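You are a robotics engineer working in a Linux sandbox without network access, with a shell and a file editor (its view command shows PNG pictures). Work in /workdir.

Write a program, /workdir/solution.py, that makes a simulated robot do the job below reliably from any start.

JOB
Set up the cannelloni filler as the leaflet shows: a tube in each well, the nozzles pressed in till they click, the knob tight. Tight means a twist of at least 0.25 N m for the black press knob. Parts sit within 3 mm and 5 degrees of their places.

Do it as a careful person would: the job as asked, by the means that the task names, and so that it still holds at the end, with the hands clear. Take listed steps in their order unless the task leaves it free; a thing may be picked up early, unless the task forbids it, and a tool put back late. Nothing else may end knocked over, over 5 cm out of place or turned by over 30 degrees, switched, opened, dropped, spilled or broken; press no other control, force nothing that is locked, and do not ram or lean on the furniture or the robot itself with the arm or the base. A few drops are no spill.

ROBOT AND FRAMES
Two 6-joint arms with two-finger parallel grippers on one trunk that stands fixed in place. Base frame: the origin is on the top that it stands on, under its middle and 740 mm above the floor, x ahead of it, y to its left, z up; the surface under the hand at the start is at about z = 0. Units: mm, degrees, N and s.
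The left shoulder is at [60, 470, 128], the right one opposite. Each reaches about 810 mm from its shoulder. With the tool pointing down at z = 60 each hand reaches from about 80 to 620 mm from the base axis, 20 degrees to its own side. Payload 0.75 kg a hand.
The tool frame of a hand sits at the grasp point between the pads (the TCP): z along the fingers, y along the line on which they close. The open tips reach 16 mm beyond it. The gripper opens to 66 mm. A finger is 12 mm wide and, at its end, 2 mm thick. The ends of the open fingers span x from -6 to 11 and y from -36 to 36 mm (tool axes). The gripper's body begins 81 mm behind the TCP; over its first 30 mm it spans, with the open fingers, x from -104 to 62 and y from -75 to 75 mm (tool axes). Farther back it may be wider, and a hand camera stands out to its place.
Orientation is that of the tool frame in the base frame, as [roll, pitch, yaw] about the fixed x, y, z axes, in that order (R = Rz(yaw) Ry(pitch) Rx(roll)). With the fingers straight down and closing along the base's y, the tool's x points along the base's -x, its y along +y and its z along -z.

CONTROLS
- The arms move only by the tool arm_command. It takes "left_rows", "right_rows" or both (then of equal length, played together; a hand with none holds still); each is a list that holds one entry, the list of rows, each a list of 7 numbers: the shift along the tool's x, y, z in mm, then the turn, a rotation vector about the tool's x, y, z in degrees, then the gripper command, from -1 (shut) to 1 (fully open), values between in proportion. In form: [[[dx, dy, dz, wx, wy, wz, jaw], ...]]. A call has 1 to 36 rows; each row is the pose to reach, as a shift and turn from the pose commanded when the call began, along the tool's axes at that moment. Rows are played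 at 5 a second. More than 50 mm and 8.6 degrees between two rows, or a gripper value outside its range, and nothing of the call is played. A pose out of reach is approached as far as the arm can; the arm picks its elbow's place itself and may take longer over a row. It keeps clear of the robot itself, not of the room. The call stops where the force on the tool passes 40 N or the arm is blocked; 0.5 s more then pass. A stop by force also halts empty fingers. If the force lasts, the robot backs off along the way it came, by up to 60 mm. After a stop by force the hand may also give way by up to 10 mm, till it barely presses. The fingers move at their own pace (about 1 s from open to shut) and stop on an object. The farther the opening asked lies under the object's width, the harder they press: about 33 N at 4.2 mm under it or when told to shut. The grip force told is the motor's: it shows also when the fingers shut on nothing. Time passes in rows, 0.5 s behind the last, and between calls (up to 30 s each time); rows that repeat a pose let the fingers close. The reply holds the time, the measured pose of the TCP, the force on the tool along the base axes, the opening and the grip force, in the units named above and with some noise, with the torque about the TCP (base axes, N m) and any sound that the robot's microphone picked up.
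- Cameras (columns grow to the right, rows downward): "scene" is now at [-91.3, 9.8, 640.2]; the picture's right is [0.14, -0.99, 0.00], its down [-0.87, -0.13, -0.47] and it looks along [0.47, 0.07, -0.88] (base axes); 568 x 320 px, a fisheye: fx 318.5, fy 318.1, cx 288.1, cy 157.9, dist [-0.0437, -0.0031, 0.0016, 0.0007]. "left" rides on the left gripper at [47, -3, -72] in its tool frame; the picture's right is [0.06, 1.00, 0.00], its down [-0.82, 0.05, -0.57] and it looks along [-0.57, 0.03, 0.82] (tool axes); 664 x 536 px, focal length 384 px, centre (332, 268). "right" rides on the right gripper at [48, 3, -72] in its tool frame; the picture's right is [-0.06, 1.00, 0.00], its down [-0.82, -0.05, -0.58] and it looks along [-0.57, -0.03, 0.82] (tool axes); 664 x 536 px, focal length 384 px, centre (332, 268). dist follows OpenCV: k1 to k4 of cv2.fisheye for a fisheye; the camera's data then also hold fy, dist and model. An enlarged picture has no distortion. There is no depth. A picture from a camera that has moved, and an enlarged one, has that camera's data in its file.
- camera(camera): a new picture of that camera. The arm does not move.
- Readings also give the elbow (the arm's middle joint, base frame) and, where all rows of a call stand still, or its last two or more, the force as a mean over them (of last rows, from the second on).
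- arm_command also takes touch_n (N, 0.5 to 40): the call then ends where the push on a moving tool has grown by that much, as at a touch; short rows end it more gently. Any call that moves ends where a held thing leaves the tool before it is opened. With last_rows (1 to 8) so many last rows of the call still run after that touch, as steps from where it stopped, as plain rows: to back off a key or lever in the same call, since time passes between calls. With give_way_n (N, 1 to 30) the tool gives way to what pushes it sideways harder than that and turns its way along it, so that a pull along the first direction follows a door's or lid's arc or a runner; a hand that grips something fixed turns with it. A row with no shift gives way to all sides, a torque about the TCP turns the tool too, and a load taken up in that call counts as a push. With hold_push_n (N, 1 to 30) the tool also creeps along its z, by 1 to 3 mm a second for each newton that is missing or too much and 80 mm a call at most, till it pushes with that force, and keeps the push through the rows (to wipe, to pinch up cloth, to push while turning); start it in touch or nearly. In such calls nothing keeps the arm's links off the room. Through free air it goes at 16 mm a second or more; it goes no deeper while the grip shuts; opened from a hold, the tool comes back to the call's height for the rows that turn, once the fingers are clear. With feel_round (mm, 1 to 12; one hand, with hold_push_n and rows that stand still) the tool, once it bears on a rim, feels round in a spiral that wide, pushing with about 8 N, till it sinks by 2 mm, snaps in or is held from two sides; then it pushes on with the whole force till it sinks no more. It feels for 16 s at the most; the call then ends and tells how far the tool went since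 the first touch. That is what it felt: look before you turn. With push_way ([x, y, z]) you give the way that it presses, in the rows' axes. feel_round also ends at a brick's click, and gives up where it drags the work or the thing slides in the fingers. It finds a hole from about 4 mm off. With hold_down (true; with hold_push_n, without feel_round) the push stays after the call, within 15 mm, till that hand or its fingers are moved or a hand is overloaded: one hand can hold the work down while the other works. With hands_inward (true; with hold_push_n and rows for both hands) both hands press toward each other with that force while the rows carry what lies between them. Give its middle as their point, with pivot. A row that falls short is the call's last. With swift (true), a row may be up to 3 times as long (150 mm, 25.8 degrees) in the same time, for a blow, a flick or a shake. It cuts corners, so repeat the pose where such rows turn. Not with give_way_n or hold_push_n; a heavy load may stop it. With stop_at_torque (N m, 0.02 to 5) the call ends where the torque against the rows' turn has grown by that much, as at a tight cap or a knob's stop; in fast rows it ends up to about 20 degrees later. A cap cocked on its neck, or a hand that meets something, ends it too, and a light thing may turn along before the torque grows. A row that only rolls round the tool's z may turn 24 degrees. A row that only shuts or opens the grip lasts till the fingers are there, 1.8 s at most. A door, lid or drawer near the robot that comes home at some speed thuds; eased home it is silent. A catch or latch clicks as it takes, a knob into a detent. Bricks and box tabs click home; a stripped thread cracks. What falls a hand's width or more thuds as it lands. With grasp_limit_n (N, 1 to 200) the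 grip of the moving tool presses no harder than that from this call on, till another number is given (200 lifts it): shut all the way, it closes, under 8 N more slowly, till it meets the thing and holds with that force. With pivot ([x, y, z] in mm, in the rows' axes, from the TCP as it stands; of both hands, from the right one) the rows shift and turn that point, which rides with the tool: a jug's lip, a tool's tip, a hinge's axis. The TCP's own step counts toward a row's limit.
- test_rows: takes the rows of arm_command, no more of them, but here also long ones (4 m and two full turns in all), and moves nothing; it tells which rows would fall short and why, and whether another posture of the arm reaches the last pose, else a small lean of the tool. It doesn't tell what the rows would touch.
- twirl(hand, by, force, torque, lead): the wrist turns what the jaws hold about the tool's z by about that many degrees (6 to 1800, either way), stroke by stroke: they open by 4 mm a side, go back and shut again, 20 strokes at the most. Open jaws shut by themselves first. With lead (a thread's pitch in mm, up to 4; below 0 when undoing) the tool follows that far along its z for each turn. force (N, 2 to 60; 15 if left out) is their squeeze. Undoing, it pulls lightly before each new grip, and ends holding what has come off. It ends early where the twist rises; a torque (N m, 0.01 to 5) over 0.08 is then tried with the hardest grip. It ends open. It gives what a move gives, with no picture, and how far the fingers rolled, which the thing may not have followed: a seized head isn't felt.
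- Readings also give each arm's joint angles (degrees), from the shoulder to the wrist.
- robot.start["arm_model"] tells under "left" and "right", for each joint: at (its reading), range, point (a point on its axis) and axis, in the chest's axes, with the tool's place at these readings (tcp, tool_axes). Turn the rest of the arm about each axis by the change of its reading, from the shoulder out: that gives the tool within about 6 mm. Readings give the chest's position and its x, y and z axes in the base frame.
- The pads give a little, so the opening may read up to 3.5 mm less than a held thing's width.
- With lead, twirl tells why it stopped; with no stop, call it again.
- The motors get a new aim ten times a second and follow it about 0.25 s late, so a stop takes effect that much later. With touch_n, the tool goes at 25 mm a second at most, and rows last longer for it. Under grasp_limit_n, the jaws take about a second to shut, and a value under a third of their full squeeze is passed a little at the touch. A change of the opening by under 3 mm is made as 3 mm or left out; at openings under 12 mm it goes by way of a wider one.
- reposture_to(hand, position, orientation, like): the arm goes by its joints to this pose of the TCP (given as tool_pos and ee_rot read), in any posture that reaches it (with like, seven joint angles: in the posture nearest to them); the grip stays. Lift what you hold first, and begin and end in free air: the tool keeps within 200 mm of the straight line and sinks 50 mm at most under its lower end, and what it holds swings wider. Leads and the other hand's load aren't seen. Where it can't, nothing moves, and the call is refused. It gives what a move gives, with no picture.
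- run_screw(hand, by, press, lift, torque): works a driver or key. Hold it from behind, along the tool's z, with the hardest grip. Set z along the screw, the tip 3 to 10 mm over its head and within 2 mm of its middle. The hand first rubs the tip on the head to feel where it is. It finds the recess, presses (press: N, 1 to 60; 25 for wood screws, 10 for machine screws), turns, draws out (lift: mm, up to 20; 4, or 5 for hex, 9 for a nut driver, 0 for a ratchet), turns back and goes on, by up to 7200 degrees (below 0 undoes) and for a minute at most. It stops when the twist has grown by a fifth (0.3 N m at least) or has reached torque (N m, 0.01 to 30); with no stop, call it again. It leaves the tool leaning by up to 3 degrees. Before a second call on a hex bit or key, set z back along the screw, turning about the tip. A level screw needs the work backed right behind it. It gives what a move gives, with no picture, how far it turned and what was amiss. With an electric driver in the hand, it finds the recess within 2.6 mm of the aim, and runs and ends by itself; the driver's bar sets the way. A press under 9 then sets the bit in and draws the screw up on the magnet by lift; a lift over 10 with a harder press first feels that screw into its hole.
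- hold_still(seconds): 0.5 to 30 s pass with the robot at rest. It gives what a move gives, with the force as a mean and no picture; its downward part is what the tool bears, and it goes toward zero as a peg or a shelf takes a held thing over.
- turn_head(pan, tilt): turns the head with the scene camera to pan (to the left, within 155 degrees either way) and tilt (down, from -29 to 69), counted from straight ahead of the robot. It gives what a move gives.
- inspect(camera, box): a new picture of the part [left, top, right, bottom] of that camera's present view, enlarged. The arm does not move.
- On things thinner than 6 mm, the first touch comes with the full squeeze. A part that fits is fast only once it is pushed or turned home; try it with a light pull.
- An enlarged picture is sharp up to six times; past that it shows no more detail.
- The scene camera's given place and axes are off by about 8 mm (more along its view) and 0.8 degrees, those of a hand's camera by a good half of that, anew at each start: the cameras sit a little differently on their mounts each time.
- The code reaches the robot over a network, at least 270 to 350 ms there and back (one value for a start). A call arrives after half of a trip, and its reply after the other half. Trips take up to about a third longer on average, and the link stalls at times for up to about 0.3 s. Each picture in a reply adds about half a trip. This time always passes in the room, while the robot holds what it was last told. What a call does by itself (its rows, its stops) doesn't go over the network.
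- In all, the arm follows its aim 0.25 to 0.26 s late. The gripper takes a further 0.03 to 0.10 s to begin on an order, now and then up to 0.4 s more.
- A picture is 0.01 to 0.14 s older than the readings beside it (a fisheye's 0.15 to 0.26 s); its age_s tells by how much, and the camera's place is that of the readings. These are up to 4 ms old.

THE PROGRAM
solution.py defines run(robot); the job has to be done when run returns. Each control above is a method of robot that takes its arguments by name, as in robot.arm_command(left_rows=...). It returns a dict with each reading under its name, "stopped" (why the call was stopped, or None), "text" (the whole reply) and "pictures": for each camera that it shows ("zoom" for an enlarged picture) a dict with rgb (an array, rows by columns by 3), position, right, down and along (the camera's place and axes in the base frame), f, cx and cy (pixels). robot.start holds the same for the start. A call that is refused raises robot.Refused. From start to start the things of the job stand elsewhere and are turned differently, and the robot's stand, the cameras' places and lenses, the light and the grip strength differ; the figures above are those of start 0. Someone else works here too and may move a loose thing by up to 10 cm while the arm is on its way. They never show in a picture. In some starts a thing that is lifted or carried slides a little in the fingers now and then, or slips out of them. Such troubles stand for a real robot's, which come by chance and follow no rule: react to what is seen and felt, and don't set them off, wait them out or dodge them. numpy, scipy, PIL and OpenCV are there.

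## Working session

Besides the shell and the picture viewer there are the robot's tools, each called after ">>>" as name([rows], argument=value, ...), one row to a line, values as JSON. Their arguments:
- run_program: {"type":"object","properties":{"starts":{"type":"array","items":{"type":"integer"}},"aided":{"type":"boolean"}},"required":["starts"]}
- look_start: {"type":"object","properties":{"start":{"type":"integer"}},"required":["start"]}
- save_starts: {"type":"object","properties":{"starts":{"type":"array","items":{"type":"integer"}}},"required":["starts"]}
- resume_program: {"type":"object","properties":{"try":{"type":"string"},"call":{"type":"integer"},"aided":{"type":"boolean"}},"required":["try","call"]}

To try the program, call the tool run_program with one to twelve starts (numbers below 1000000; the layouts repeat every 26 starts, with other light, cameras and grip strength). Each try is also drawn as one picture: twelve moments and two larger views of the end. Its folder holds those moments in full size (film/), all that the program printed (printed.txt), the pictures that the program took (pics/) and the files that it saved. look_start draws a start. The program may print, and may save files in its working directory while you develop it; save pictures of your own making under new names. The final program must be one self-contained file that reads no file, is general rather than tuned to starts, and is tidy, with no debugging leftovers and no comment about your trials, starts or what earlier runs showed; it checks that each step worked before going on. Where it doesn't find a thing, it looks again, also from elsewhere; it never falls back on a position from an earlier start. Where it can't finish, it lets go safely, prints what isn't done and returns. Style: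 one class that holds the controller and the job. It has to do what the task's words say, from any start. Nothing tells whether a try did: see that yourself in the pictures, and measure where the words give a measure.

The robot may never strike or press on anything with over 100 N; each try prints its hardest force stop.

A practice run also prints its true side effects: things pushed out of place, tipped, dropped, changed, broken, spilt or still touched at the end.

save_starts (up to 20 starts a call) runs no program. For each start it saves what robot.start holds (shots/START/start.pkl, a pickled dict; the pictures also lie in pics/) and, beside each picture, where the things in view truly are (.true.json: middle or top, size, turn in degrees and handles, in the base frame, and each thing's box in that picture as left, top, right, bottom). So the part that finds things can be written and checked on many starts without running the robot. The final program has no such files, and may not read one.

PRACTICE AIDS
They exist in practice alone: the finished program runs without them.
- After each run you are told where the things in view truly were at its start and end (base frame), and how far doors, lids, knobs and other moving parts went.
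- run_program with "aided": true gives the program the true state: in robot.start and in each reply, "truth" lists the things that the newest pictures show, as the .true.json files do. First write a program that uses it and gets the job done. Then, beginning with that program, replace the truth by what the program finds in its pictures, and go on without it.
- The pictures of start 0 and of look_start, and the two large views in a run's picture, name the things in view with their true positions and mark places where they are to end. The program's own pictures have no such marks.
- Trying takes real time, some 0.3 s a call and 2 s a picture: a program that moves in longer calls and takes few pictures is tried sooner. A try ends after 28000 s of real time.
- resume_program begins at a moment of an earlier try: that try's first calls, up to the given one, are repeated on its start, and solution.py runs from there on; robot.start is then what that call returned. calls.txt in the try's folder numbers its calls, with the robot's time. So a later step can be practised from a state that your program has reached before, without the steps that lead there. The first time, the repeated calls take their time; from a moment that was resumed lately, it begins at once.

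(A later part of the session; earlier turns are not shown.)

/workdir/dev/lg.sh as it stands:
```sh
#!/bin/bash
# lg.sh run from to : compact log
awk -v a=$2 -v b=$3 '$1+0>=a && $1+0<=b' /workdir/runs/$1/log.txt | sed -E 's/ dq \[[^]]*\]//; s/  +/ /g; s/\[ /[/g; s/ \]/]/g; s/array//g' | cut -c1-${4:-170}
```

```bash
cd /workdir; grep -E "PLAN (noz|disc)|skew|SETBACK" runs/022_start3/log.txt | sed -E 's/  +/ /g; s/array//g' | cut -c1-130 | awk '$1<470' | awk '{ if ($2=="skew") printf "%s ",$3; else printf "\n%s | ",$0 }'; echo; bash dev/lg.sh 022_start3 372 412 140
```

```text
185 PLAN disc 0.2s ('left', ([424.5, 148.8, 0.3]), 'tilt 30', 'cost 8.7', 'slot', ([ 0., 0., 110.])) | 
206 PLAN nozzle 0.3s ('right', ([ 119.4, -200.8, 5.5]), 'tilt 45', 'cost 8.1', 'slot', ([-50., 0., -20.])) | 0.0 
229 PLAN nozzle 0.3s ('right', ([ 523.5, -443. , 5.4]), 'tilt 33', 'cost 8.8', 'slot', ([-25. , -43.3, -20. ])) | 0.9 
248 PLAN nozzle 0.3s ('right', ([ 182.4, -283.8, 5.5]), 'tilt 52', 'cost 13.4', 'slot', ([-25. , 43.3, -20. ])) | 
250 SETBACK Setback: the nozzle is not where it was. | 
256 PLAN nozzle 0.3s ('right', ([ 140.6, -281.5, 4.7]), 'tilt 45', 'cost 9.3', 'slot', ([-25. , 43.3, -20. ])) | -2.6 
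277 PLAN nozzle 0.9s ('right', ([ 542.8, -364.4, 5.3]), 'tilt 77', 'cost 10.6', 'RELAY', ([125.2, -14.8, 5.5])) | 
292 PLAN nozzle 0.2s ('left', ([124.5, -13.9, 5.5]), 'tilt 39', 'cost 7.4', 'slot', ([ 25. , -43.3, -20. ])) | -1.1 
318 PLAN nozzle 0.6s ('left', ([297.3, 87.5, 6.2]), 'tilt 77', 'cost 11.4', 'RELAY', ([125.2, -14.8, 5.5])) | 
333 PLAN nozzle 0.2s ('left', ([126. , -16.4, 5.5]), 'tilt 33', 'cost 8.2', 'slot', ([ 50., 0., -20.])) | 0.5 1.0 2.6 3.3 
377 PLAN nozzle 0.3s ('left', ([491.1, 25.1, 5.4]), 'tilt 77', 'cost 14.7', 'RELAY', ([125.2, -14.8, 5.5])) | 
393 PLAN nozzle 0.1s ('left', ([124.8, -14.9, 5.5]), 'tilt 33', 'cost 9.8', 'slot', ([ 25. , 43.3, -20. ])) | 3.0 2.6 6.4 7.3 6.0 5.1 
437 SETBACK Setback: the nozzle does not go in. | 
448 PLAN nozzle 0.1s ('left', ([126.3, -15.2, 5.5]), 'tilt 33', 'cost 9.8', 'slot', ([ 25. , 43.3, -20. ])) | 5.1 
372 press/push l 4 pad [323.4 -43.4 126.] err [2.7 -0.1 0.9] F [1.8 -1.1 25.2] w 22.4 32.7
373 TEXT arm_command None heard: snap
373 press/push l 4 pad [323.7 -42.5 124.6] err [2.9 0.8 -0.5] F [-1.9 2.7 24.6] w 22.4 33.2
374 press/push l 4 pad [323.1 -42.6 124.7] err [2.4 0.7 -0.4] F [3.9 -1.9 5.6] w 22.4 32.9
375 let_go/set_jaws l 3 pad [323.5 -43. 125.2] err [0.4 -0.4 0.5] F [3.1 -2.7 2.6] w 33.3 0.0
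376 let_go/glide l 7 pad [322.5 -16.3 162.1] err [-2.7 0.1 0.8] F [4.8 -7.8 -0.9] w 33.4 0.0
377 fit check nozzle share 0.96 n 55 [0.8 0.8 0.2 0.7 0.1 -0.]
377 fit measure_anchor disc share 0.91 n 117 [-1. 0. 0.2 -0.1 -0. 0.5]
377 ADVANCE nozzle cpu 54 wall 767
377 PLAN nozzle 0.3s ('left', ([491.1, 25.1, 5.4]), 'tilt 77', 'cost 14.7', 'RELAY', ([125.2, -14.8, 5.5]))
378 travel/cross l 12 pad [458.2 5.8 58.4] err [-0.1 0.8 -0.1] F [-8.8 10.7 -1.7] w 38.4 0.0
379 fit refit nozzle share 0.94 n 93 [0.5 -0.6 2.4 0.1 -0.1 -0.1]
380 pick/glide l 4 pad [463.6 -0. 46.8] err [2.6 -2.2 4.7] F [1.5 -1.7 2.7] w 38.4 0.0
381 pick/glide l 6 pad [461.4 0.8 12.3] err [-2.7 1.8 -4.2] F [1.5 -2.2 2.4] w 38.4 0.0
382 settle/nudge l 4 pad [465.2 -1.3 16.2] err [1.1 -0.3 -0.3] F [-2.3 3.6 0.2] w 38.4 0.0
383 settle/nudge l 3 pad [464.3 -1. 16.7] err [0.2 0. 0.6] F [9.5 -12.6 -0.9] w 38.4 0.1
384 pick/set_jaws l 3 pad [463.4 -1.1 14.9] err [-0.9 -0.1 -1.8] F [10.6 -12.3 0.2] w 22.4 32.7
385 lift/glide l 6 pad [461.9 -1.7 40.9] err [-2.4 -0.7 -0.8] F [-2. 2.7 0.2] w 22.4 33.3
386 fit measure_grip nozzle share 0.94 n 77 [-0. -0.2 0.3 0.1 -0.4 0.3]
388 travel/cross l 38 pad [153.4 10.4 38.4] err [1.2 -1.6 0.4] F [0.4 -1.9 3.2] w 22.4 33.4
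389 fit measure_grip nozzle share 0.96 n 80 [-0.3 0. 0.6 -0. 0.1 -0.]
390 lay/glide l 5 pad [151.8 13.3 21.2] err [-0.7 1.1 0.7] F [0.7 -1.1 2.3] w 22.4 33.3
391 lay/nudge l 5 pad [152.1 12. 12.2] err [-0.4 -0.1 -0.5] F [-1. 4.9 0.4] w 22.4 33.5
392 let_go/set_jaws l 3 pad [152. 12.1 12.] err [-0.5 0. -0.7] F [-0.6 7.2 -0.2] w 33.4 0.1
393 let_go/glide l 7 pad [151.7 13.3 55.8] err [-0.8 1.4 -1.8] F [0. -1.1 -4.5] w 33.4 0.1
393 ADVANCE nozzle cpu 55 wall 794
393 PLAN nozzle 0.1s ('left', ([124.8, -14.9, 5.5]), 'tilt 33', 'cost 9.8', 'slot', ([25. , 43.3, -20.]))
394 travel/cross l 12 pad [175.9 34.6 47.8] err [2.5 0.9 1.3] F [0.6 -0.5 2.2] w 38.4 0.2
395 fit refit nozzle share 0.90 n 62 [0.2 -1.7 -0.5 -0.1 0.1 -0.1]
396 pick/glide l 4 pad [162.5 21.8 31.1] err [-1.9 -0.9 -1.1] F [-2.1 4.9 2.1] w 38.4 0.1
397 pick/glide l 5 pad [151.5 9.3 13.5] err [-0.1 -0.6 -0.] F [-1.1 3.3 2.5] w 38.4 0.1
398 pick/set_jaws l 3 pad [151.5 8.3 13.5] err [-0. -0.9 -0.1] F [-2.5 4.9 2.1] w 22.4 33.3
399 lift/glide l 6 pad [149.9 9.6 37.2] err [-1.6 0.3 -1.3] F [-0.8 -0.3 -4.4] w 22.4 33.2
400 fit measure_grip nozzle share 0.51 n 22 [0. -0. 0.2 0. 0. 0.]
400 fit measure_grip nozzle share 0.64 n 32 [0.2 0. -0.3 1.1 -0.7 0.7]
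400 fit measure_grip nozzle share 0.79 n 45 [0.7 -0.1 0.4 2.1 11.8 0.8]
401 travel/cross l 21 pad [277.9 -67. 178.6] err [-0. 1.7 9.2] F [2.3 -5.4 2.6] w 22.4 33.2
402 fit measure_grip nozzle share 0.75 n 43 [-0.1 -0.1 0.1 -0.1 0.1 -0.]
402 fit measure_anchor disc share 0.95 n 99 [-0.4 1.6 -0.8 -0.1 0.1 -0.7]
403 put/glide l 4 pad [277.5 -70.1 151.9] err [1. -1.3 -7.7] F [-0.2 -2.2 4.9] w 22.4 32.5
404 settle/nudge l 4 pad [275.5 -68.3 155.5] err [-0.8 0.3 -4.1] F [3.2 -8.2 -0.1] w 22.4 33.0
405 settle/nudge l 4 pad [277.9 -68.7 161.4] err [1.5 0.1 1.8] F [-0.1 -1.2 -3.5] w 22.4 33.2
406 settle/nudge l 3 pad [276.5 -67.5 159.9] err [0.2 1.2 0.2] F [0.7 -2.1 2.9] w 22.4 33.0
407 settle/nudge l 3 pad [275.4 -69.8 160.7] err [-0.9 -1. 0.8] F [-2.7 9.3 -2.5] w 22.4 33.8
408 settle/nudge l 3 pad [275.7 -68.8 159.7] err [-0.7 -0.2 -1.] F [2.9 -9.8 -1.] w 22.4 32.9
408 skew 3.0
409 lower/nudge l 6 pad [277.9 -70.7 151.9] err [1.4 -1.3 5.2] F [-2.8 8.8 -0.5] w 22.4 32.9
410 put/glide l 5 pad [276.1 -68.1 167.3] err [-0.4 0.7 -1.3] F [0.9 -1.2 -3.9] w 22.4 33.8
411 fit measure_grip nozzle share 0.74 n 42 [0. -0. 0. -0.1 0.1 -0.]
411 fit measure_grip nozzle share 0.78 n 46 [0. 0.1 0. -1. 0.7 -0.4]
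411 fit measure_anchor disc share 0.97 n 89 [-0.6 1.2 -1. -0.1 0.1 -0.4]
412 put/glide l 3 pad [277.3 -69.4 162.4] err [0.1 -1. 2.9] F [-0.2 0.4 1.4] w 22.4 33.4
```

```bash
cd /workdir && bash dev/lg.sh 022_start7 250 289 190 | head -70
```

```text
250 press/push r 4 pad [289.4 -108.2 127.1] err [-0.7 1.2 1.2] F [1.4 3.1 12.5] w 22.2 33.2
251 press/push r 4 pad [289.1 -108. 126.7] err [-1. 1.3 0.8] F [3.8 3.7 16.8] w 22.2 32.8
252 TEXT arm_command None heard: snap
252 press/push r 4 pad [289.1 -107.9 125.8] err [-1. 1.4 -0.1] F [3.3 2.2 20.6] w 22.2 32.8
253 press/push r 4 pad [289.1 -108. 125.7] err [-1. 1.4 -0.2] F [0.5 3. 5.] w 22.2 32.9
254 let_go/set_jaws r 3 pad [288.7 -109.3 124.5] err [-0.4 -1.4 -1.3] F [0.1 -1.2 2.6] w 33.5 0.0
255 let_go/glide r 7 pad [260.3 -129.5 152.] err [1.4 -2.4 -1.1] F [2.1 6.2 -1.5] w 33.5 0.0
256 fit check nozzle share 0.95 n 54 [0.6 2.3 -0.8 -0.6 0.1 -0.]
256 fit measure_anchor disc share 0.97 n 163 [1.3 1.2 -0.4 0.2 0.2 -1.8]
256 ADVANCE nozzle cpu 44 wall 541
256 PLAN nozzle 0.8s ('right', ([89.5, -310.7, 5.5]), 'tilt 90', 'cost 12.3', 'RELAY', ([125.2, -14.8, 5.5]))
257 travel/cross r 32 pad [67.2 -326.3 58.4] err [-0.6 1.2 0.4] F [-0.1 0.4 2.7] w 38.2 0.0
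258 fit refit nozzle share 0.96 n 92 [1.3 3.6 0. -0.1 0.1 -0.]
259 pick/glide r 4 pad [65.5 -325.9 39.4] err [-0.2 0.5 -0.1] F [-0.2 0.2 2.6] w 38.2 0.0
260 TEXT arm_command None right hand out of reach, approached as far as the arm can: row 3 (row 3: the arm would meet the robot's body; short by 3.0 mm and 0.0 degrees)
260 pick/glide r 6 pad [64.6 -327.7 29.] err [3.5 2.3 14.8] F [1.4 0.9 3.8] w 38.2 0.1
260 SETBACK Setback: something is in the way of the fingers.
260 RECOVER Setback: something is in the way of the fingers.
261 back_off/set_jaws r 3 pad [63.9 -326.1 28.4] err [-0.7 1.6 -0.6] F [0.1 3. 3.4] w 46.8 0.1
262 back_off/glide r 7 pad [75. -317.5 85.7] err [3. 2.8 13.4] F [-0.8 0.5 -4.3] w 47.2 0.1
263 park/cross r 13 pad [385. -405.7 303.8] err [2.1 1.4 14.1] F [-5. -0.7 -4.9] w 47.2 0.1
266 SURVEY bas[328 -83 20] lea[547 -87 1] blo[269 -284 18] pis[449 -283 20] bar[347 -478 28] noz[266 57 9] noz[74 -320 10] noz[467 -39 9] kno[579 -407 9]
266 ADVANCE nozzle cpu 46 wall 558
266 PLAN nozzle 0.8s ('right', ([90.8, -307.1, 5.4]), 'tilt 90', 'cost 11.5', 'RELAY', ([125.2, -14.8, 5.5]))
267 travel/cross r 14 pad [72. -320.1 72.7] err [2.9 3.6 14.7] F [1.3 4.1 0.2] w 38.2 0.1
268 fit refit nozzle share 0.97 n 92 [0.4 -0.3 -0.2 -0.1 0.1 -0.1]
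269 pick/glide r 5 pad [66.3 -328.8 41.1] err [0.1 -2.1 1.7] F [0.9 0.5 3.6] w 38.2 0.1
270 TEXT arm_command None right hand out of reach, approached as far as the arm can: row 2 (row 2: the arm would meet the robot's body; short by 5.0 mm and 0.0 degrees)
270 pick/glide r 6 pad [64.8 -329.2 35.5] err [3.4 1.1 21.5] F [-0.2 1.4 2.8] w 38.2 0.1
270 SETBACK Setback: something is in the way of the fingers.
270 RECOVER Setback: something is in the way of the fingers.
271 back_off/set_jaws r 3 pad [64.5 -329.2 35.4] err [-0.3 0. -0.2] F [0. 0.7 1.8] w 47.2 0.1
272 back_off/glide r 7 pad [79.6 -316.4 113.7] err [6.9 6.5 34.6] F [-0.1 0.2 -3.8] w 47.2 0.0
273 park/cross r 12 pad [387. -404.6 327.8] err [4. 2.5 38.1] F [-4.8 -1. -5.] w 47.2 0.1
276 SURVEY bas[328 -83 20] lea[547 -87 1] blo[269 -284 18] pis[449 -283 20] bar[347 -478 28] noz[266 57 9] noz[75 -320 10] noz[467 -39 9] kno[579 -407 9]
276 ADVANCE nozzle cpu 48 wall 573
276 PLAN nozzle 0.7s ('right', ([91.2, -307.5, 5.2]), 'tilt 90', 'cost 11.5', 'RELAY', ([125.2, -14.8, 5.5]))
277 travel/cross r 14 pad [76.2 -316.2 94.2] err [6.6 7.8 36.3] F [2.4 5.2 0.6] w 38.2 0.0
278 fit refit nozzle share 0.99 n 94 [-0.2 0.4 -0.3 -0. 0.1 0.]
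279 TEXT arm_command None right hand out of reach, approached as far as the arm can: row 6 (row 6: the arm would meet the robot's body; short by 4.0 mm and 0.0 degrees)
279 pick/glide r 7 pad [66.2 -333.2 50.] err [0.1 -6.9 10.9] F [0.7 0.5 2.2] w 38.2 0.1
280 TEXT arm_command None right hand out of reach, approached as far as the arm can: row 2 (row 2: the arm would meet the robot's body; short by 8.0 mm and 0.0 degrees)
280 pick/glide r 8 pad [66.2 -333.2 49.9] err [4.9 -3.3 36.1] F [0.1 1. 2.8] w 38.2 0.0
280 SETBACK Setback: something is in the way of the fingers.
280 RECOVER Setback: something is in the way of the fingers.
281 back_off/set_jaws r 3 pad [65.8 -333.7 48.6] err [-0.4 -0.5 -1.3] F [0. 0. 2.6] w 47.2 0.1
282 back_off/glide r 7 pad [86.7 -313.2 165.3] err [13. 14.1 72.9] F [0.1 0.8 -3.2] w 47.2 0.1
283 park/cross r 12 pad [391.8 -400.3 367.5] err [8.8 6.8 77.8] F [-6.8 -0.5 -8.1] w 47.2 0.0
286 SURVEY bas[328 -83 20] lea[547 -87 1] blo[269 -284 18] pis[449 -283 20] bar[347 -478 28] noz[266 57 9] noz[74 -320 10] noz[467 -39 9] kno[579 -407 9]
286 ADVANCE nozzle cpu 50 wall 587
286 PLAN nozzle 0.8s ('right', ([91. , -307.1, 4.9]), 'tilt 90', 'cost 11.5', 'RELAY', ([125.2, -14.8, 5.5]))
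287 TEXT arm_command None right hand out of reach, approached as far as the arm can: row 1 (row 1: joint 5 at its end (1 is at the shoulder); short by 18.0 mm and 0.0 degrees)
287 travel/cross r 15 pad [392.8 -393.1 387.1] err [323.3 -69.5 329.5] F [-6.6 -2.3 -8.] w 38.2 0.0
288 fit refit nozzle share 0.00 n 0 [0. 0. 0. 0. 0. 0.]
288 SETBACK Setback: the nozzle is not where it was.
288 RECOVER Setback: the nozzle is not where it was.
288 park/cross r 6 pad [392.8 -393.1 387.1] err [9.9 14. 97.4] F [-6.6 -2.3 -8.] w 38.2 0.0
288 SETBACK Setback: row 1 steps farther than a row can; nothing moved.
288 RECOVER Setback: row 1 steps farther than a row can; nothing moved.
288 park/cross r 6 pad [392.8 -393.1 387.1] err [9.9 14. 97.4] F [-6.6 -2.3 -8.] w 38.2 0.0
288 SETBACK Setback: row 1 steps farther than a row can; nothing moved.
288 RECOVER Setback: row 1 steps farther than a row can; nothing moved.
288 park/cross r 6 pad [392.8 -393.1 387.1] err [9.9 14. 97.4] F [-6.6 -2.3 -8.] w 38.2 0.0
288 SETBACK Setback: row 1 steps farther than a row can; nothing moved.
288 RECOVER Setback: row 1 steps farther than a row can; nothing moved.
288 park/cross r 6 pad [392.8 -393.1 387.1] err [9.9 14. 97.4] F [-6.6 -2.3 -8.] w 38.2 0.0
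288 SETBACK Setback: row 1 steps farther than a row can; nothing moved.
288 RECOVER Setback: row 1 steps farther than a row can; nothing moved.
288 park/cross r 6 pad [392.8 -393.1 387.1] err [9.9 14. 97.4] F [-6.6 -2.3 -8.] w 38.2 0.0
288 SETBACK Setback: row 1 steps farther than a row can; nothing moved.
```

```bash
cd /workdir && wc -l src/*.py && ls runs | tail -20 && cat dev/build.sh && cat src/3_arm.py
```

```text
  297 src/1_geometry.py
  204 src/2_vision.py
  293 src/3_arm.py
  245 src/4_see.py
  530 src/5_job.py
 1569 total
013_start3
013_start5
014_start0
014_start10
014_start3
014_start5
015_start0
015_start10
015_start3
015_start5
016_start10
017_start10
018_start10
019_start10
020_start0
021_start0
022_start0
022_start3
022_start5
022_start7
#!/bin/bash
# build.sh final | dev [run_dir call] ; EXTRA = python appended in dev builds
cd /workdir; cat src/[1-9]_*.py > solution.py
if [ "$1" = dev ]; then cat dev/tail.py >> solution.py
  if [ -n "$2" ]; then echo "RESUME = ('$2', $3)" >> solution.py; else echo "RESUME = None" >> solution.py; fi
  echo "$EXTRA" >> solution.py
fi
python -c "import ast;ast.parse(open('/workdir/solution.py').read())" && wc -l solution.py


# ---- The job.

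STEPS = ('tube', 'sleeve', 'disc', 'nozzle', 'barrel', 'piston', 'knob')

# height, aside: where the pads hold the part. width: its width there. slack: how much wider the
# fingers open for it. tilts: leans of the hand from the part's axis, the best first. force: of the grip.
# on: the part that its place is measured from. seat: the height of its foot in that place (the knob's:
# where its thread begins). entry: the height at which it meets what guides it there.
PARTS = {
    'tube': Record(height=76, aside=0, width=28, slack=16, tilts=(30, 22, 38, 45, 12, 55, -50), force=7,
                   on='base', seat=14, entry=WELL_TOP),
    'sleeve': Record(height=87, aside=0, width=28, slack=16, tilts=(45, 50, 40, 56), force=15,
                     on='base', seat=14, entry=ROD_TOP),
    'disc': Record(height=21, aside=0, width=32, slack=18, tilts=(30, 24, 35, 18, 42, -25, -35), force=200,
                   on='base', seat=110, entry=ROD_TOP),
    'nozzle': Record(height=38.5, aside=0, width=24, slack=14, tilts=(33, 39, 45, 52, -52), force=200,
                     on='disc', seat=90, entry=118),
    'barrel': Record(height=42, aside=69, width=4.2, slack=22, tilts=(10, 0, 20, -10, 30), force=200,
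                     on='disc', seat=118, entry=125),
    'piston': Record(height=31, aside=0, width=30, slack=18, tilts=(25, 18, 32, 10, 40, -20, -30), force=200,
                     on='base', seat=140, entry=ROD_TOP),
    'knob': Record(height=12, aside=0, width=40, slack=16, tilts=(18, 10, 26, 0, -15), force=200,
                   on='piston', seat=187, entry=ROD_TOP),
}
RELAY_TILTS = (77, 62, -77, -62, 90, -90, 45, 30, 15, 0, -15, 110, 130)
AZIMUTHS = np.arange(0, 360, 10.0)

# The joints give by SAG (degrees per N m, and at no load) and stick within FRICTION of their aim.
SAG = np.array([[0, 0.16, 0, 0.84, 0, 0], [0, 0, 0.45, 0, 0, 0]])
FRICTION = np.array([[0, 0.07, 0, 0, 0, 0], [0.12, 0.24, 0.33, 0.18, 0.26, 0.2]])
COMPLIANCE = np.array([0.25, 0.27, 0.27, 0.7, 0.3, 4.0])  # degrees per N m of a push
PARKED = np.array([9.0, -5.0, 82.0, 0.0, 103.0, 9.0])
STANDOFF = 45.0
STROKE = 300.0  # of the wrist, in turning the knob
KNOB_DOWN = 180.0  # the height of the knob's foot on the piston
KNOB_TWIST = 0.48  # N m as read, which leaves 0.25 N m well exceeded after the wrist's friction


class Filler:
    """The controller of both arms, and the job that they do."""

    def __init__(self, robot):
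        self.robot, self.reply = robot, robot.start
        self.arms = [Record(hand=hand, offset=np.zeros(6), stand=np.zeros(3), mount=CAMERA_MOUNT[hand], bias=np.zeros(6),
                            way=np.zeros(6), order=None, goal=None, known=False, opening=FULL_OPENING, held=None, grip=None)
                     for hand in SIDE]
        self.things = []
        self.base = self.first_base = None
        self.table = np.array([-60.0, 700.0, -700.0, 700.0])
        self.head_error = np.eye(4)
        self.evidence = []
        self.mirages = []
        self.sounds = ''
        self.ready = self.tight = False
        for arm in self.arms:
            self.guess_order(arm)

    # ---- Where an arm is.

    def reading(self, arm):
        """The joint angles that the motors tell."""
        pose = shift(*self.reply[arm.hand + '_tool_pos'])
        pose[:3, :3] = Rotation.from_euler('xyz', self.reply[arm.hand + '_ee_rot'], degrees=True).as_matrix()
        return backward(arm.hand, pose)

    def joints(self, arm):
        return self.reading(arm) + arm.offset

    def tool(self, arm, q=None):
        return shift(*arm.stand) @ forward(arm.hand, self.joints(arm) if q is None else q)

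    def solve(self, arm, tool, least=0.0):
        return backward(arm.hand, shift(*-arm.stand) @ tool, least)

    def width(self, arm):
        return self.reply[arm.hand + '_grip_width']

    # ---- Moving an arm.

    def order_for(self, arm, q, way):
        """The joint angles to ask for, so that soft, sticky joints that come that way end at q."""
        load = gravity_load(arm.hand, q)
        return q - arm.offset - SAG[0] * load - SAG[1] + way * (FRICTION[0] * abs(load) + FRICTION[1])

    def guess_order(self, arm):
        """Takes up the commanded pose from the readings, when it isn't known."""
        arm.goal, arm.way, arm.bias, arm.known = self.joints(arm), np.zeros(6), np.zeros(6), False
        arm.order = self.order_for(arm, arm.goal, arm.way)

    def restate_order(self, arm):
        """Makes the commanded pose known again, with the elbow bent the usual way."""
        pose = forward(arm.hand, arm.order)
        angles = Rotation.from_matrix(pose[:3, :3]).as_euler('xyz', degrees=True)
        self.reply = self.robot.reposture_to(hand=arm.hand, position=pose[:3, 3].tolist(), orientation=angles.tolist(),
                                             like=np.insert(arm.order, 2, 0).tolist())
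        arm.known = True

    def trim(self, arm):
        """Counts the next moves from where the arm has come to rest, not from where it was sent."""
        arm.goal = self.joints(arm)
        arm.bias = arm.order - self.order_for(arm, arm.goal, arm.way)

    def relax(self, arm):
        """Sets the order in the middle of the joints' friction, so that jolts leave the arm where it is."""
        arm.goal, arm.way, arm.bias = self.joints(arm), np.zeros(6), np.zeros(6)
        self.send(arm, np.linspace(arm.order, self.order_for(arm, arm.goal, arm.way), 3)[1:])

    def send(self, arm, orders, **options):
        """Plays joint orders as rows. A stop that wasn't asked for, or a lost part, is a setback."""
        jaw = 2 * arm.opening / FULL_OPENING - 1
        orders = np.vstack([arm.order, orders])
        poses = forward(arm.hand, orders)
        steps = untwist(inverse(poses[:-1]) @ poses[1:])
        most = np.where(np.diff(orders[:, :5], axis=0).any(1), 8, 22)
        pieces = 1 + np.maximum(norm(steps[:, :3], axis=1) / 47, norm(steps[:, 3:], axis=1) / most).astype(int)
        orders = np.vstack([np.linspace(a, b, n + 1)[1:] for a, b, n in zip(orders, orders[1:], pieces)])
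        for part in np.array_split(orders, 1 + (len(orders) - 1) // 36):
            steps = untwist(inverse(forward(arm.hand, arm.order)) @ forward(arm.hand, part)).round(4)
            rows = [step + [jaw] for step in steps.tolist()]
            self.reply = self.robot.arm_command(**{arm.hand + '_rows': [rows]}, **options)
            arm.order = part[-1]
            self.sounds += self.reply.get('heard') or ''
            if self.reply['stopped']:
                self.guess_order(arm)
                if 'torque grew' in self.reply['stopped']:
                    return
                raise RuntimeError('the %s arm was stopped: %s' % (arm.hand, self.reply['stopped']))
            if self.reply[arm.hand + '_joint angles'][3] < STRAIGHT - 2:
                self.restate_order(arm)
            if arm.held and not self.holds(arm, arm.held):
                raise RuntimeError('the %s slipped out' % arm.held.kind)

    def holds(self, arm, thing):
        width = PARTS[thing.kind].width
        return max(width - 7, 0.6) < self.width(arm) < width + 4

    def follow(self, arm, waypoints, pace, **options):
        """Goes through joint waypoints at about pace mm a row, starting and ending gently."""
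        dense = through(np.vstack([arm.goal, waypoints]), 24 if len(np.atleast_2d(waypoints)) < 6 else 3)
        poses = forward(arm.hand, dense)
        steps = untwist(inverse(poses[:-1]) @ poses[1:])
        effort = np.max([norm(steps[:, :3], axis=1), 6 * norm(steps[:, 3:], axis=1), 4 * abs(np.diff(dense, axis=0)).max(1)], 0)
        effort *= np.interp(dense[1:, 2], [24, 36], [max(pace / 14, 1), 1])
        effort = np.r_[0, np.cumsum(effort + 1e-9)]
        count = int(np.ceil(effort[-1] / pace)) + 2
        speeds = np.minimum(np.minimum(np.arange(1, count + 1) / 1.5, np.arange(count, 0, -1) / 2.5), 1)
        marks = np.cumsum(speeds) / speeds.sum() * effort[-1]
        path = np.stack([np.interp(marks, effort, joint) for joint in dense.T], -1)
        ways = []
        for q in path:
            arm.way = np.where(abs(q - arm.goal) > 1e-3, np.sign(q - arm.goal), arm.way)
            arm.goal = q
            ways.append(arm.way)
        self.send(arm, self.order_for(arm, path, np.array(ways)) + arm.bias, **options)

    def glide(self, arm, tool, pace=12.0, **options):
        """Moves the tool in a straight line."""
        start = self.tool(arm, arm.goal)
        path = self.solve(arm, start @ twist(np.linspace(0, 1, 9)[1:, None] * untwist(inverse(start) @ tool)), 17)
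        self.follow(arm, np.clip(path - arm.offset, *(JOINT_RANGE + [-3, 3]).T) + arm.offset, pace, **options)

    def slopes(self, arm, point, q):
        """A point of the tool frame, and how many mm a degree of each joint moves it."""
        places = apply(self.tool(arm, q + 0.01 * np.eye(7, 6, -1)), point)
        return places[0], (places[1:] - places[0]) / 0.01

    def nudge(self, arm, point, target, pace=4.0, **options):
        """Brings a point of the tool frame to the target with the wrist left still: it moves in jumps."""
        q = arm.goal.copy()
        for _ in range(3):
            place, slopes = self.slopes(arm, point, q)
            q[:3] += np.linalg.solve(slopes[:3].T, target - place).clip(-6, 6)
            q[2] = max(q[2], 16 + arm.offset[2])
        self.follow(arm, np.where(abs(q - arm.goal) > [0.02, 0.06, 0.03, 1, 1, 1], q, arm.goal), pace, **options)

    def wiggle(self, arm, point, radius=4.5):
        """Takes a point of the tool frame round a level spiral, out to the radius and in again."""
        angles = np.radians(np.arange(0, 721, 30))
        radii = radius * np.minimum(np.minimum(angles, angles[::-1]) / np.pi, 1)
        path = np.tile(arm.goal, (len(angles), 1))
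        path[:, :3] += radii[:, None] * np.c_[np.cos(angles), np.sin(angles)] @ inverse(self.slopes(arm, point, arm.goal)[1][:3])[:2]
        path[:, 2] = path[:, 2].clip(16 + arm.offset[2])
        self.follow(arm, path, 2.5)

    def push(self, arm, point, force, rest):
        """Adds to the joint order of rest what makes a blocked point of the tool frame push with that force."""
        torque = np.degrees(self.slopes(arm, point, arm.goal)[1]) @ force / 1000
        self.send(arm, np.linspace(arm.order, rest + COMPLIANCE * torque, 5)[1:])

    def settle(self, arm, point, target, across=0.7, along=1.5):
        """Nudges a point of the tool frame until it is within so many mm of the target, sideways and in height."""
        for _ in range(6):
            self.trim(arm)
            error = target - apply(self.tool(arm), point)
            if norm(error[:2]) < across and abs(error[Z]) < along:
                break
            self.nudge(arm, point, target - [0, 0, error[Z] * (abs(error[Z]) < along / 2)])
            across *= 1.1

    def set_jaws(self, arm, opening, **options):
        arm.opening = opening
        self.send(arm, np.tile(arm.order, (3, 1)), **options)

    # ---- Keeping clear of things.

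    def robot_parts(self, arms):
        """The (shape, pose) pairs of the robot's stand and of the given arms, which are parked."""
        parts = [(HEAD_POLE, np.eye(4))] + [(ARM_BASE, shift(*shoulder(hand)[:2])) for hand in SIDE]
        for arm in arms:
            parts += zip(ARM_LINKS, links(arm.hand, PARKED + arm.offset))
        return parts

    def clearance(self, arm, q, opening, loaded=False):
        """For each set of joint angles: the least gap of the arm (and its load) to all else, and the hand's lowest point."""
        _, fore, _, tool = (shift(*arm.stand) @ link for link in links(arm.hand, q))
        balls = hand_balls(opening)
        count = len(balls)
        if loaded:
            skin = apply(inverse(arm.grip), arm.held.shape.skin)
            balls = np.vstack([balls, np.c_[skin, np.zeros(len(skin))]])
        points = np.concatenate([apply(tool, balls[:, :3]), apply(fore, [(0, 0, z) for z in range(60, 300, 40)])], 1)
        radii = np.r_[balls[:, 3], np.full(6, 36.0)]
        heights = points[..., Z] - radii
        walls = np.minimum(self.table[1] - points[..., X], np.minimum(points[..., Y] - self.table[2], self.table[3] + 60 - points[..., Y]))
        gap = np.minimum(heights, walls - radii).min(1).clip(None, 30)
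        obstacles = [(thing.shape, thing.pose) for thing in self.things if thing is not arm.held]
        low, high = points.min(1) - 60, points.max(1) + 60
        for shape, pose in obstacles + self.robot_parts([other for other in self.arms if other is not arm]):
            skin = apply(pose, shape.skin)
            near = np.flatnonzero((gap > -5) & (low < skin.max(0)).all(1) & (high > skin.min(0)).all(1))
            outside = np.maximum(skin.min(0) - points[near], points[near] - skin.max(0)).max(2) - radii
            which, ball = np.nonzero(outside < gap[near, None])
            if len(which):
                np.minimum.at(gap, near[which], distance(shape, apply(inverse(pose), points[near[which], ball])) - radii[ball])
        return gap, heights[:, :count].min(1)

    def raised(self, arm, q, height):
        if not height:
            return q
        q = self.solve(arm, shift(z=height) @ self.tool(arm, q), 38)
        return np.clip(q - arm.offset, *JOINT_RANGE.T) + arm.offset

    def route(self, arm, end, opening):
        """Joint waypoints to the end that keep well clear of all things and above the loose ones."""
        start = arm.goal
        loose = [apply(thing.pose, thing.shape.skin)[:, Z].max() for thing in self.things
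                 if thing.kind in PARTS and not thing.placed and thing is not arm.held]
        floor = max(loose + [45]) + 20
        end_gaps, end_heights = self.clearance(arm, np.array([start, end]), opening, bool(arm.held))
        lifts = sorted(((a, b) for a in (0, 35, 80, 140, 220) for b in (0, 35, 80, 140, 220)), key=sum)
        options = [[self.raised(arm, start, a), self.raised(arm, end, b)] for a, b in lifts]
        dice = np.random.default_rng(0)
        for a, b in options * 3:
            middle = self.raised(arm, (a + b) / 2 + dice.normal(size=6) * [12, 8, 12, 15, 15, 25], dice.uniform(40, 200))
            options.append([a, middle, b])
        best = (-np.inf, None)
        for vias in options:
            waypoints = np.array([start, *vias, end])
            path = through(waypoints, 16)
            gaps, heights = self.clearance(arm, path, opening, bool(arm.held))
            along = np.r_[0, np.cumsum(4 * norm(np.diff(path, axis=0), axis=1))]
            from_ends = np.array([along, along[-1] - along])
            wanted = np.minimum((end_gaps[:, None] - 2 + 0.12 * from_ends).min(0), 22)
            above = np.minimum((end_heights[:, None] - 4 + 0.4 * from_ends).min(0), floor)
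            spare = min((gaps - wanted).min(), 0.3 * (heights - above).min())
            if gaps.min() > min(end_gaps.min() - 2.5, 5) and spare > best[0]:
                best = (spare, waypoints[1:])
            if best[0] >= 0:
                break
        if best[1] is None:
            raise RuntimeError('no free way for the %s arm' % arm.hand)
        return best[1]

    def travel(self, arm, end, opening=None):
        """Takes an arm to the joint angles by a free way, after parking the other one."""
        for other in self.arms:
            if other is not arm:
                self.park(other)
        self.cross(arm, end, opening)

    def cross(self, arm, end, opening=None):
        arm.goal, arm.bias = self.joints(arm), np.zeros(6)
        waypoints = self.route(arm, end, self.width(arm) if arm.held else max(arm.opening, opening or 0))
        arm.opening = opening or arm.opening
        self.follow(arm, waypoints, 40.0)
        if not arm.known:
            self.restate_order(arm)

    def park(self, arm):
        if abs(self.reading(arm) - PARKED).max() > 3:
            self.cross(arm, PARKED + arm.offset)
```

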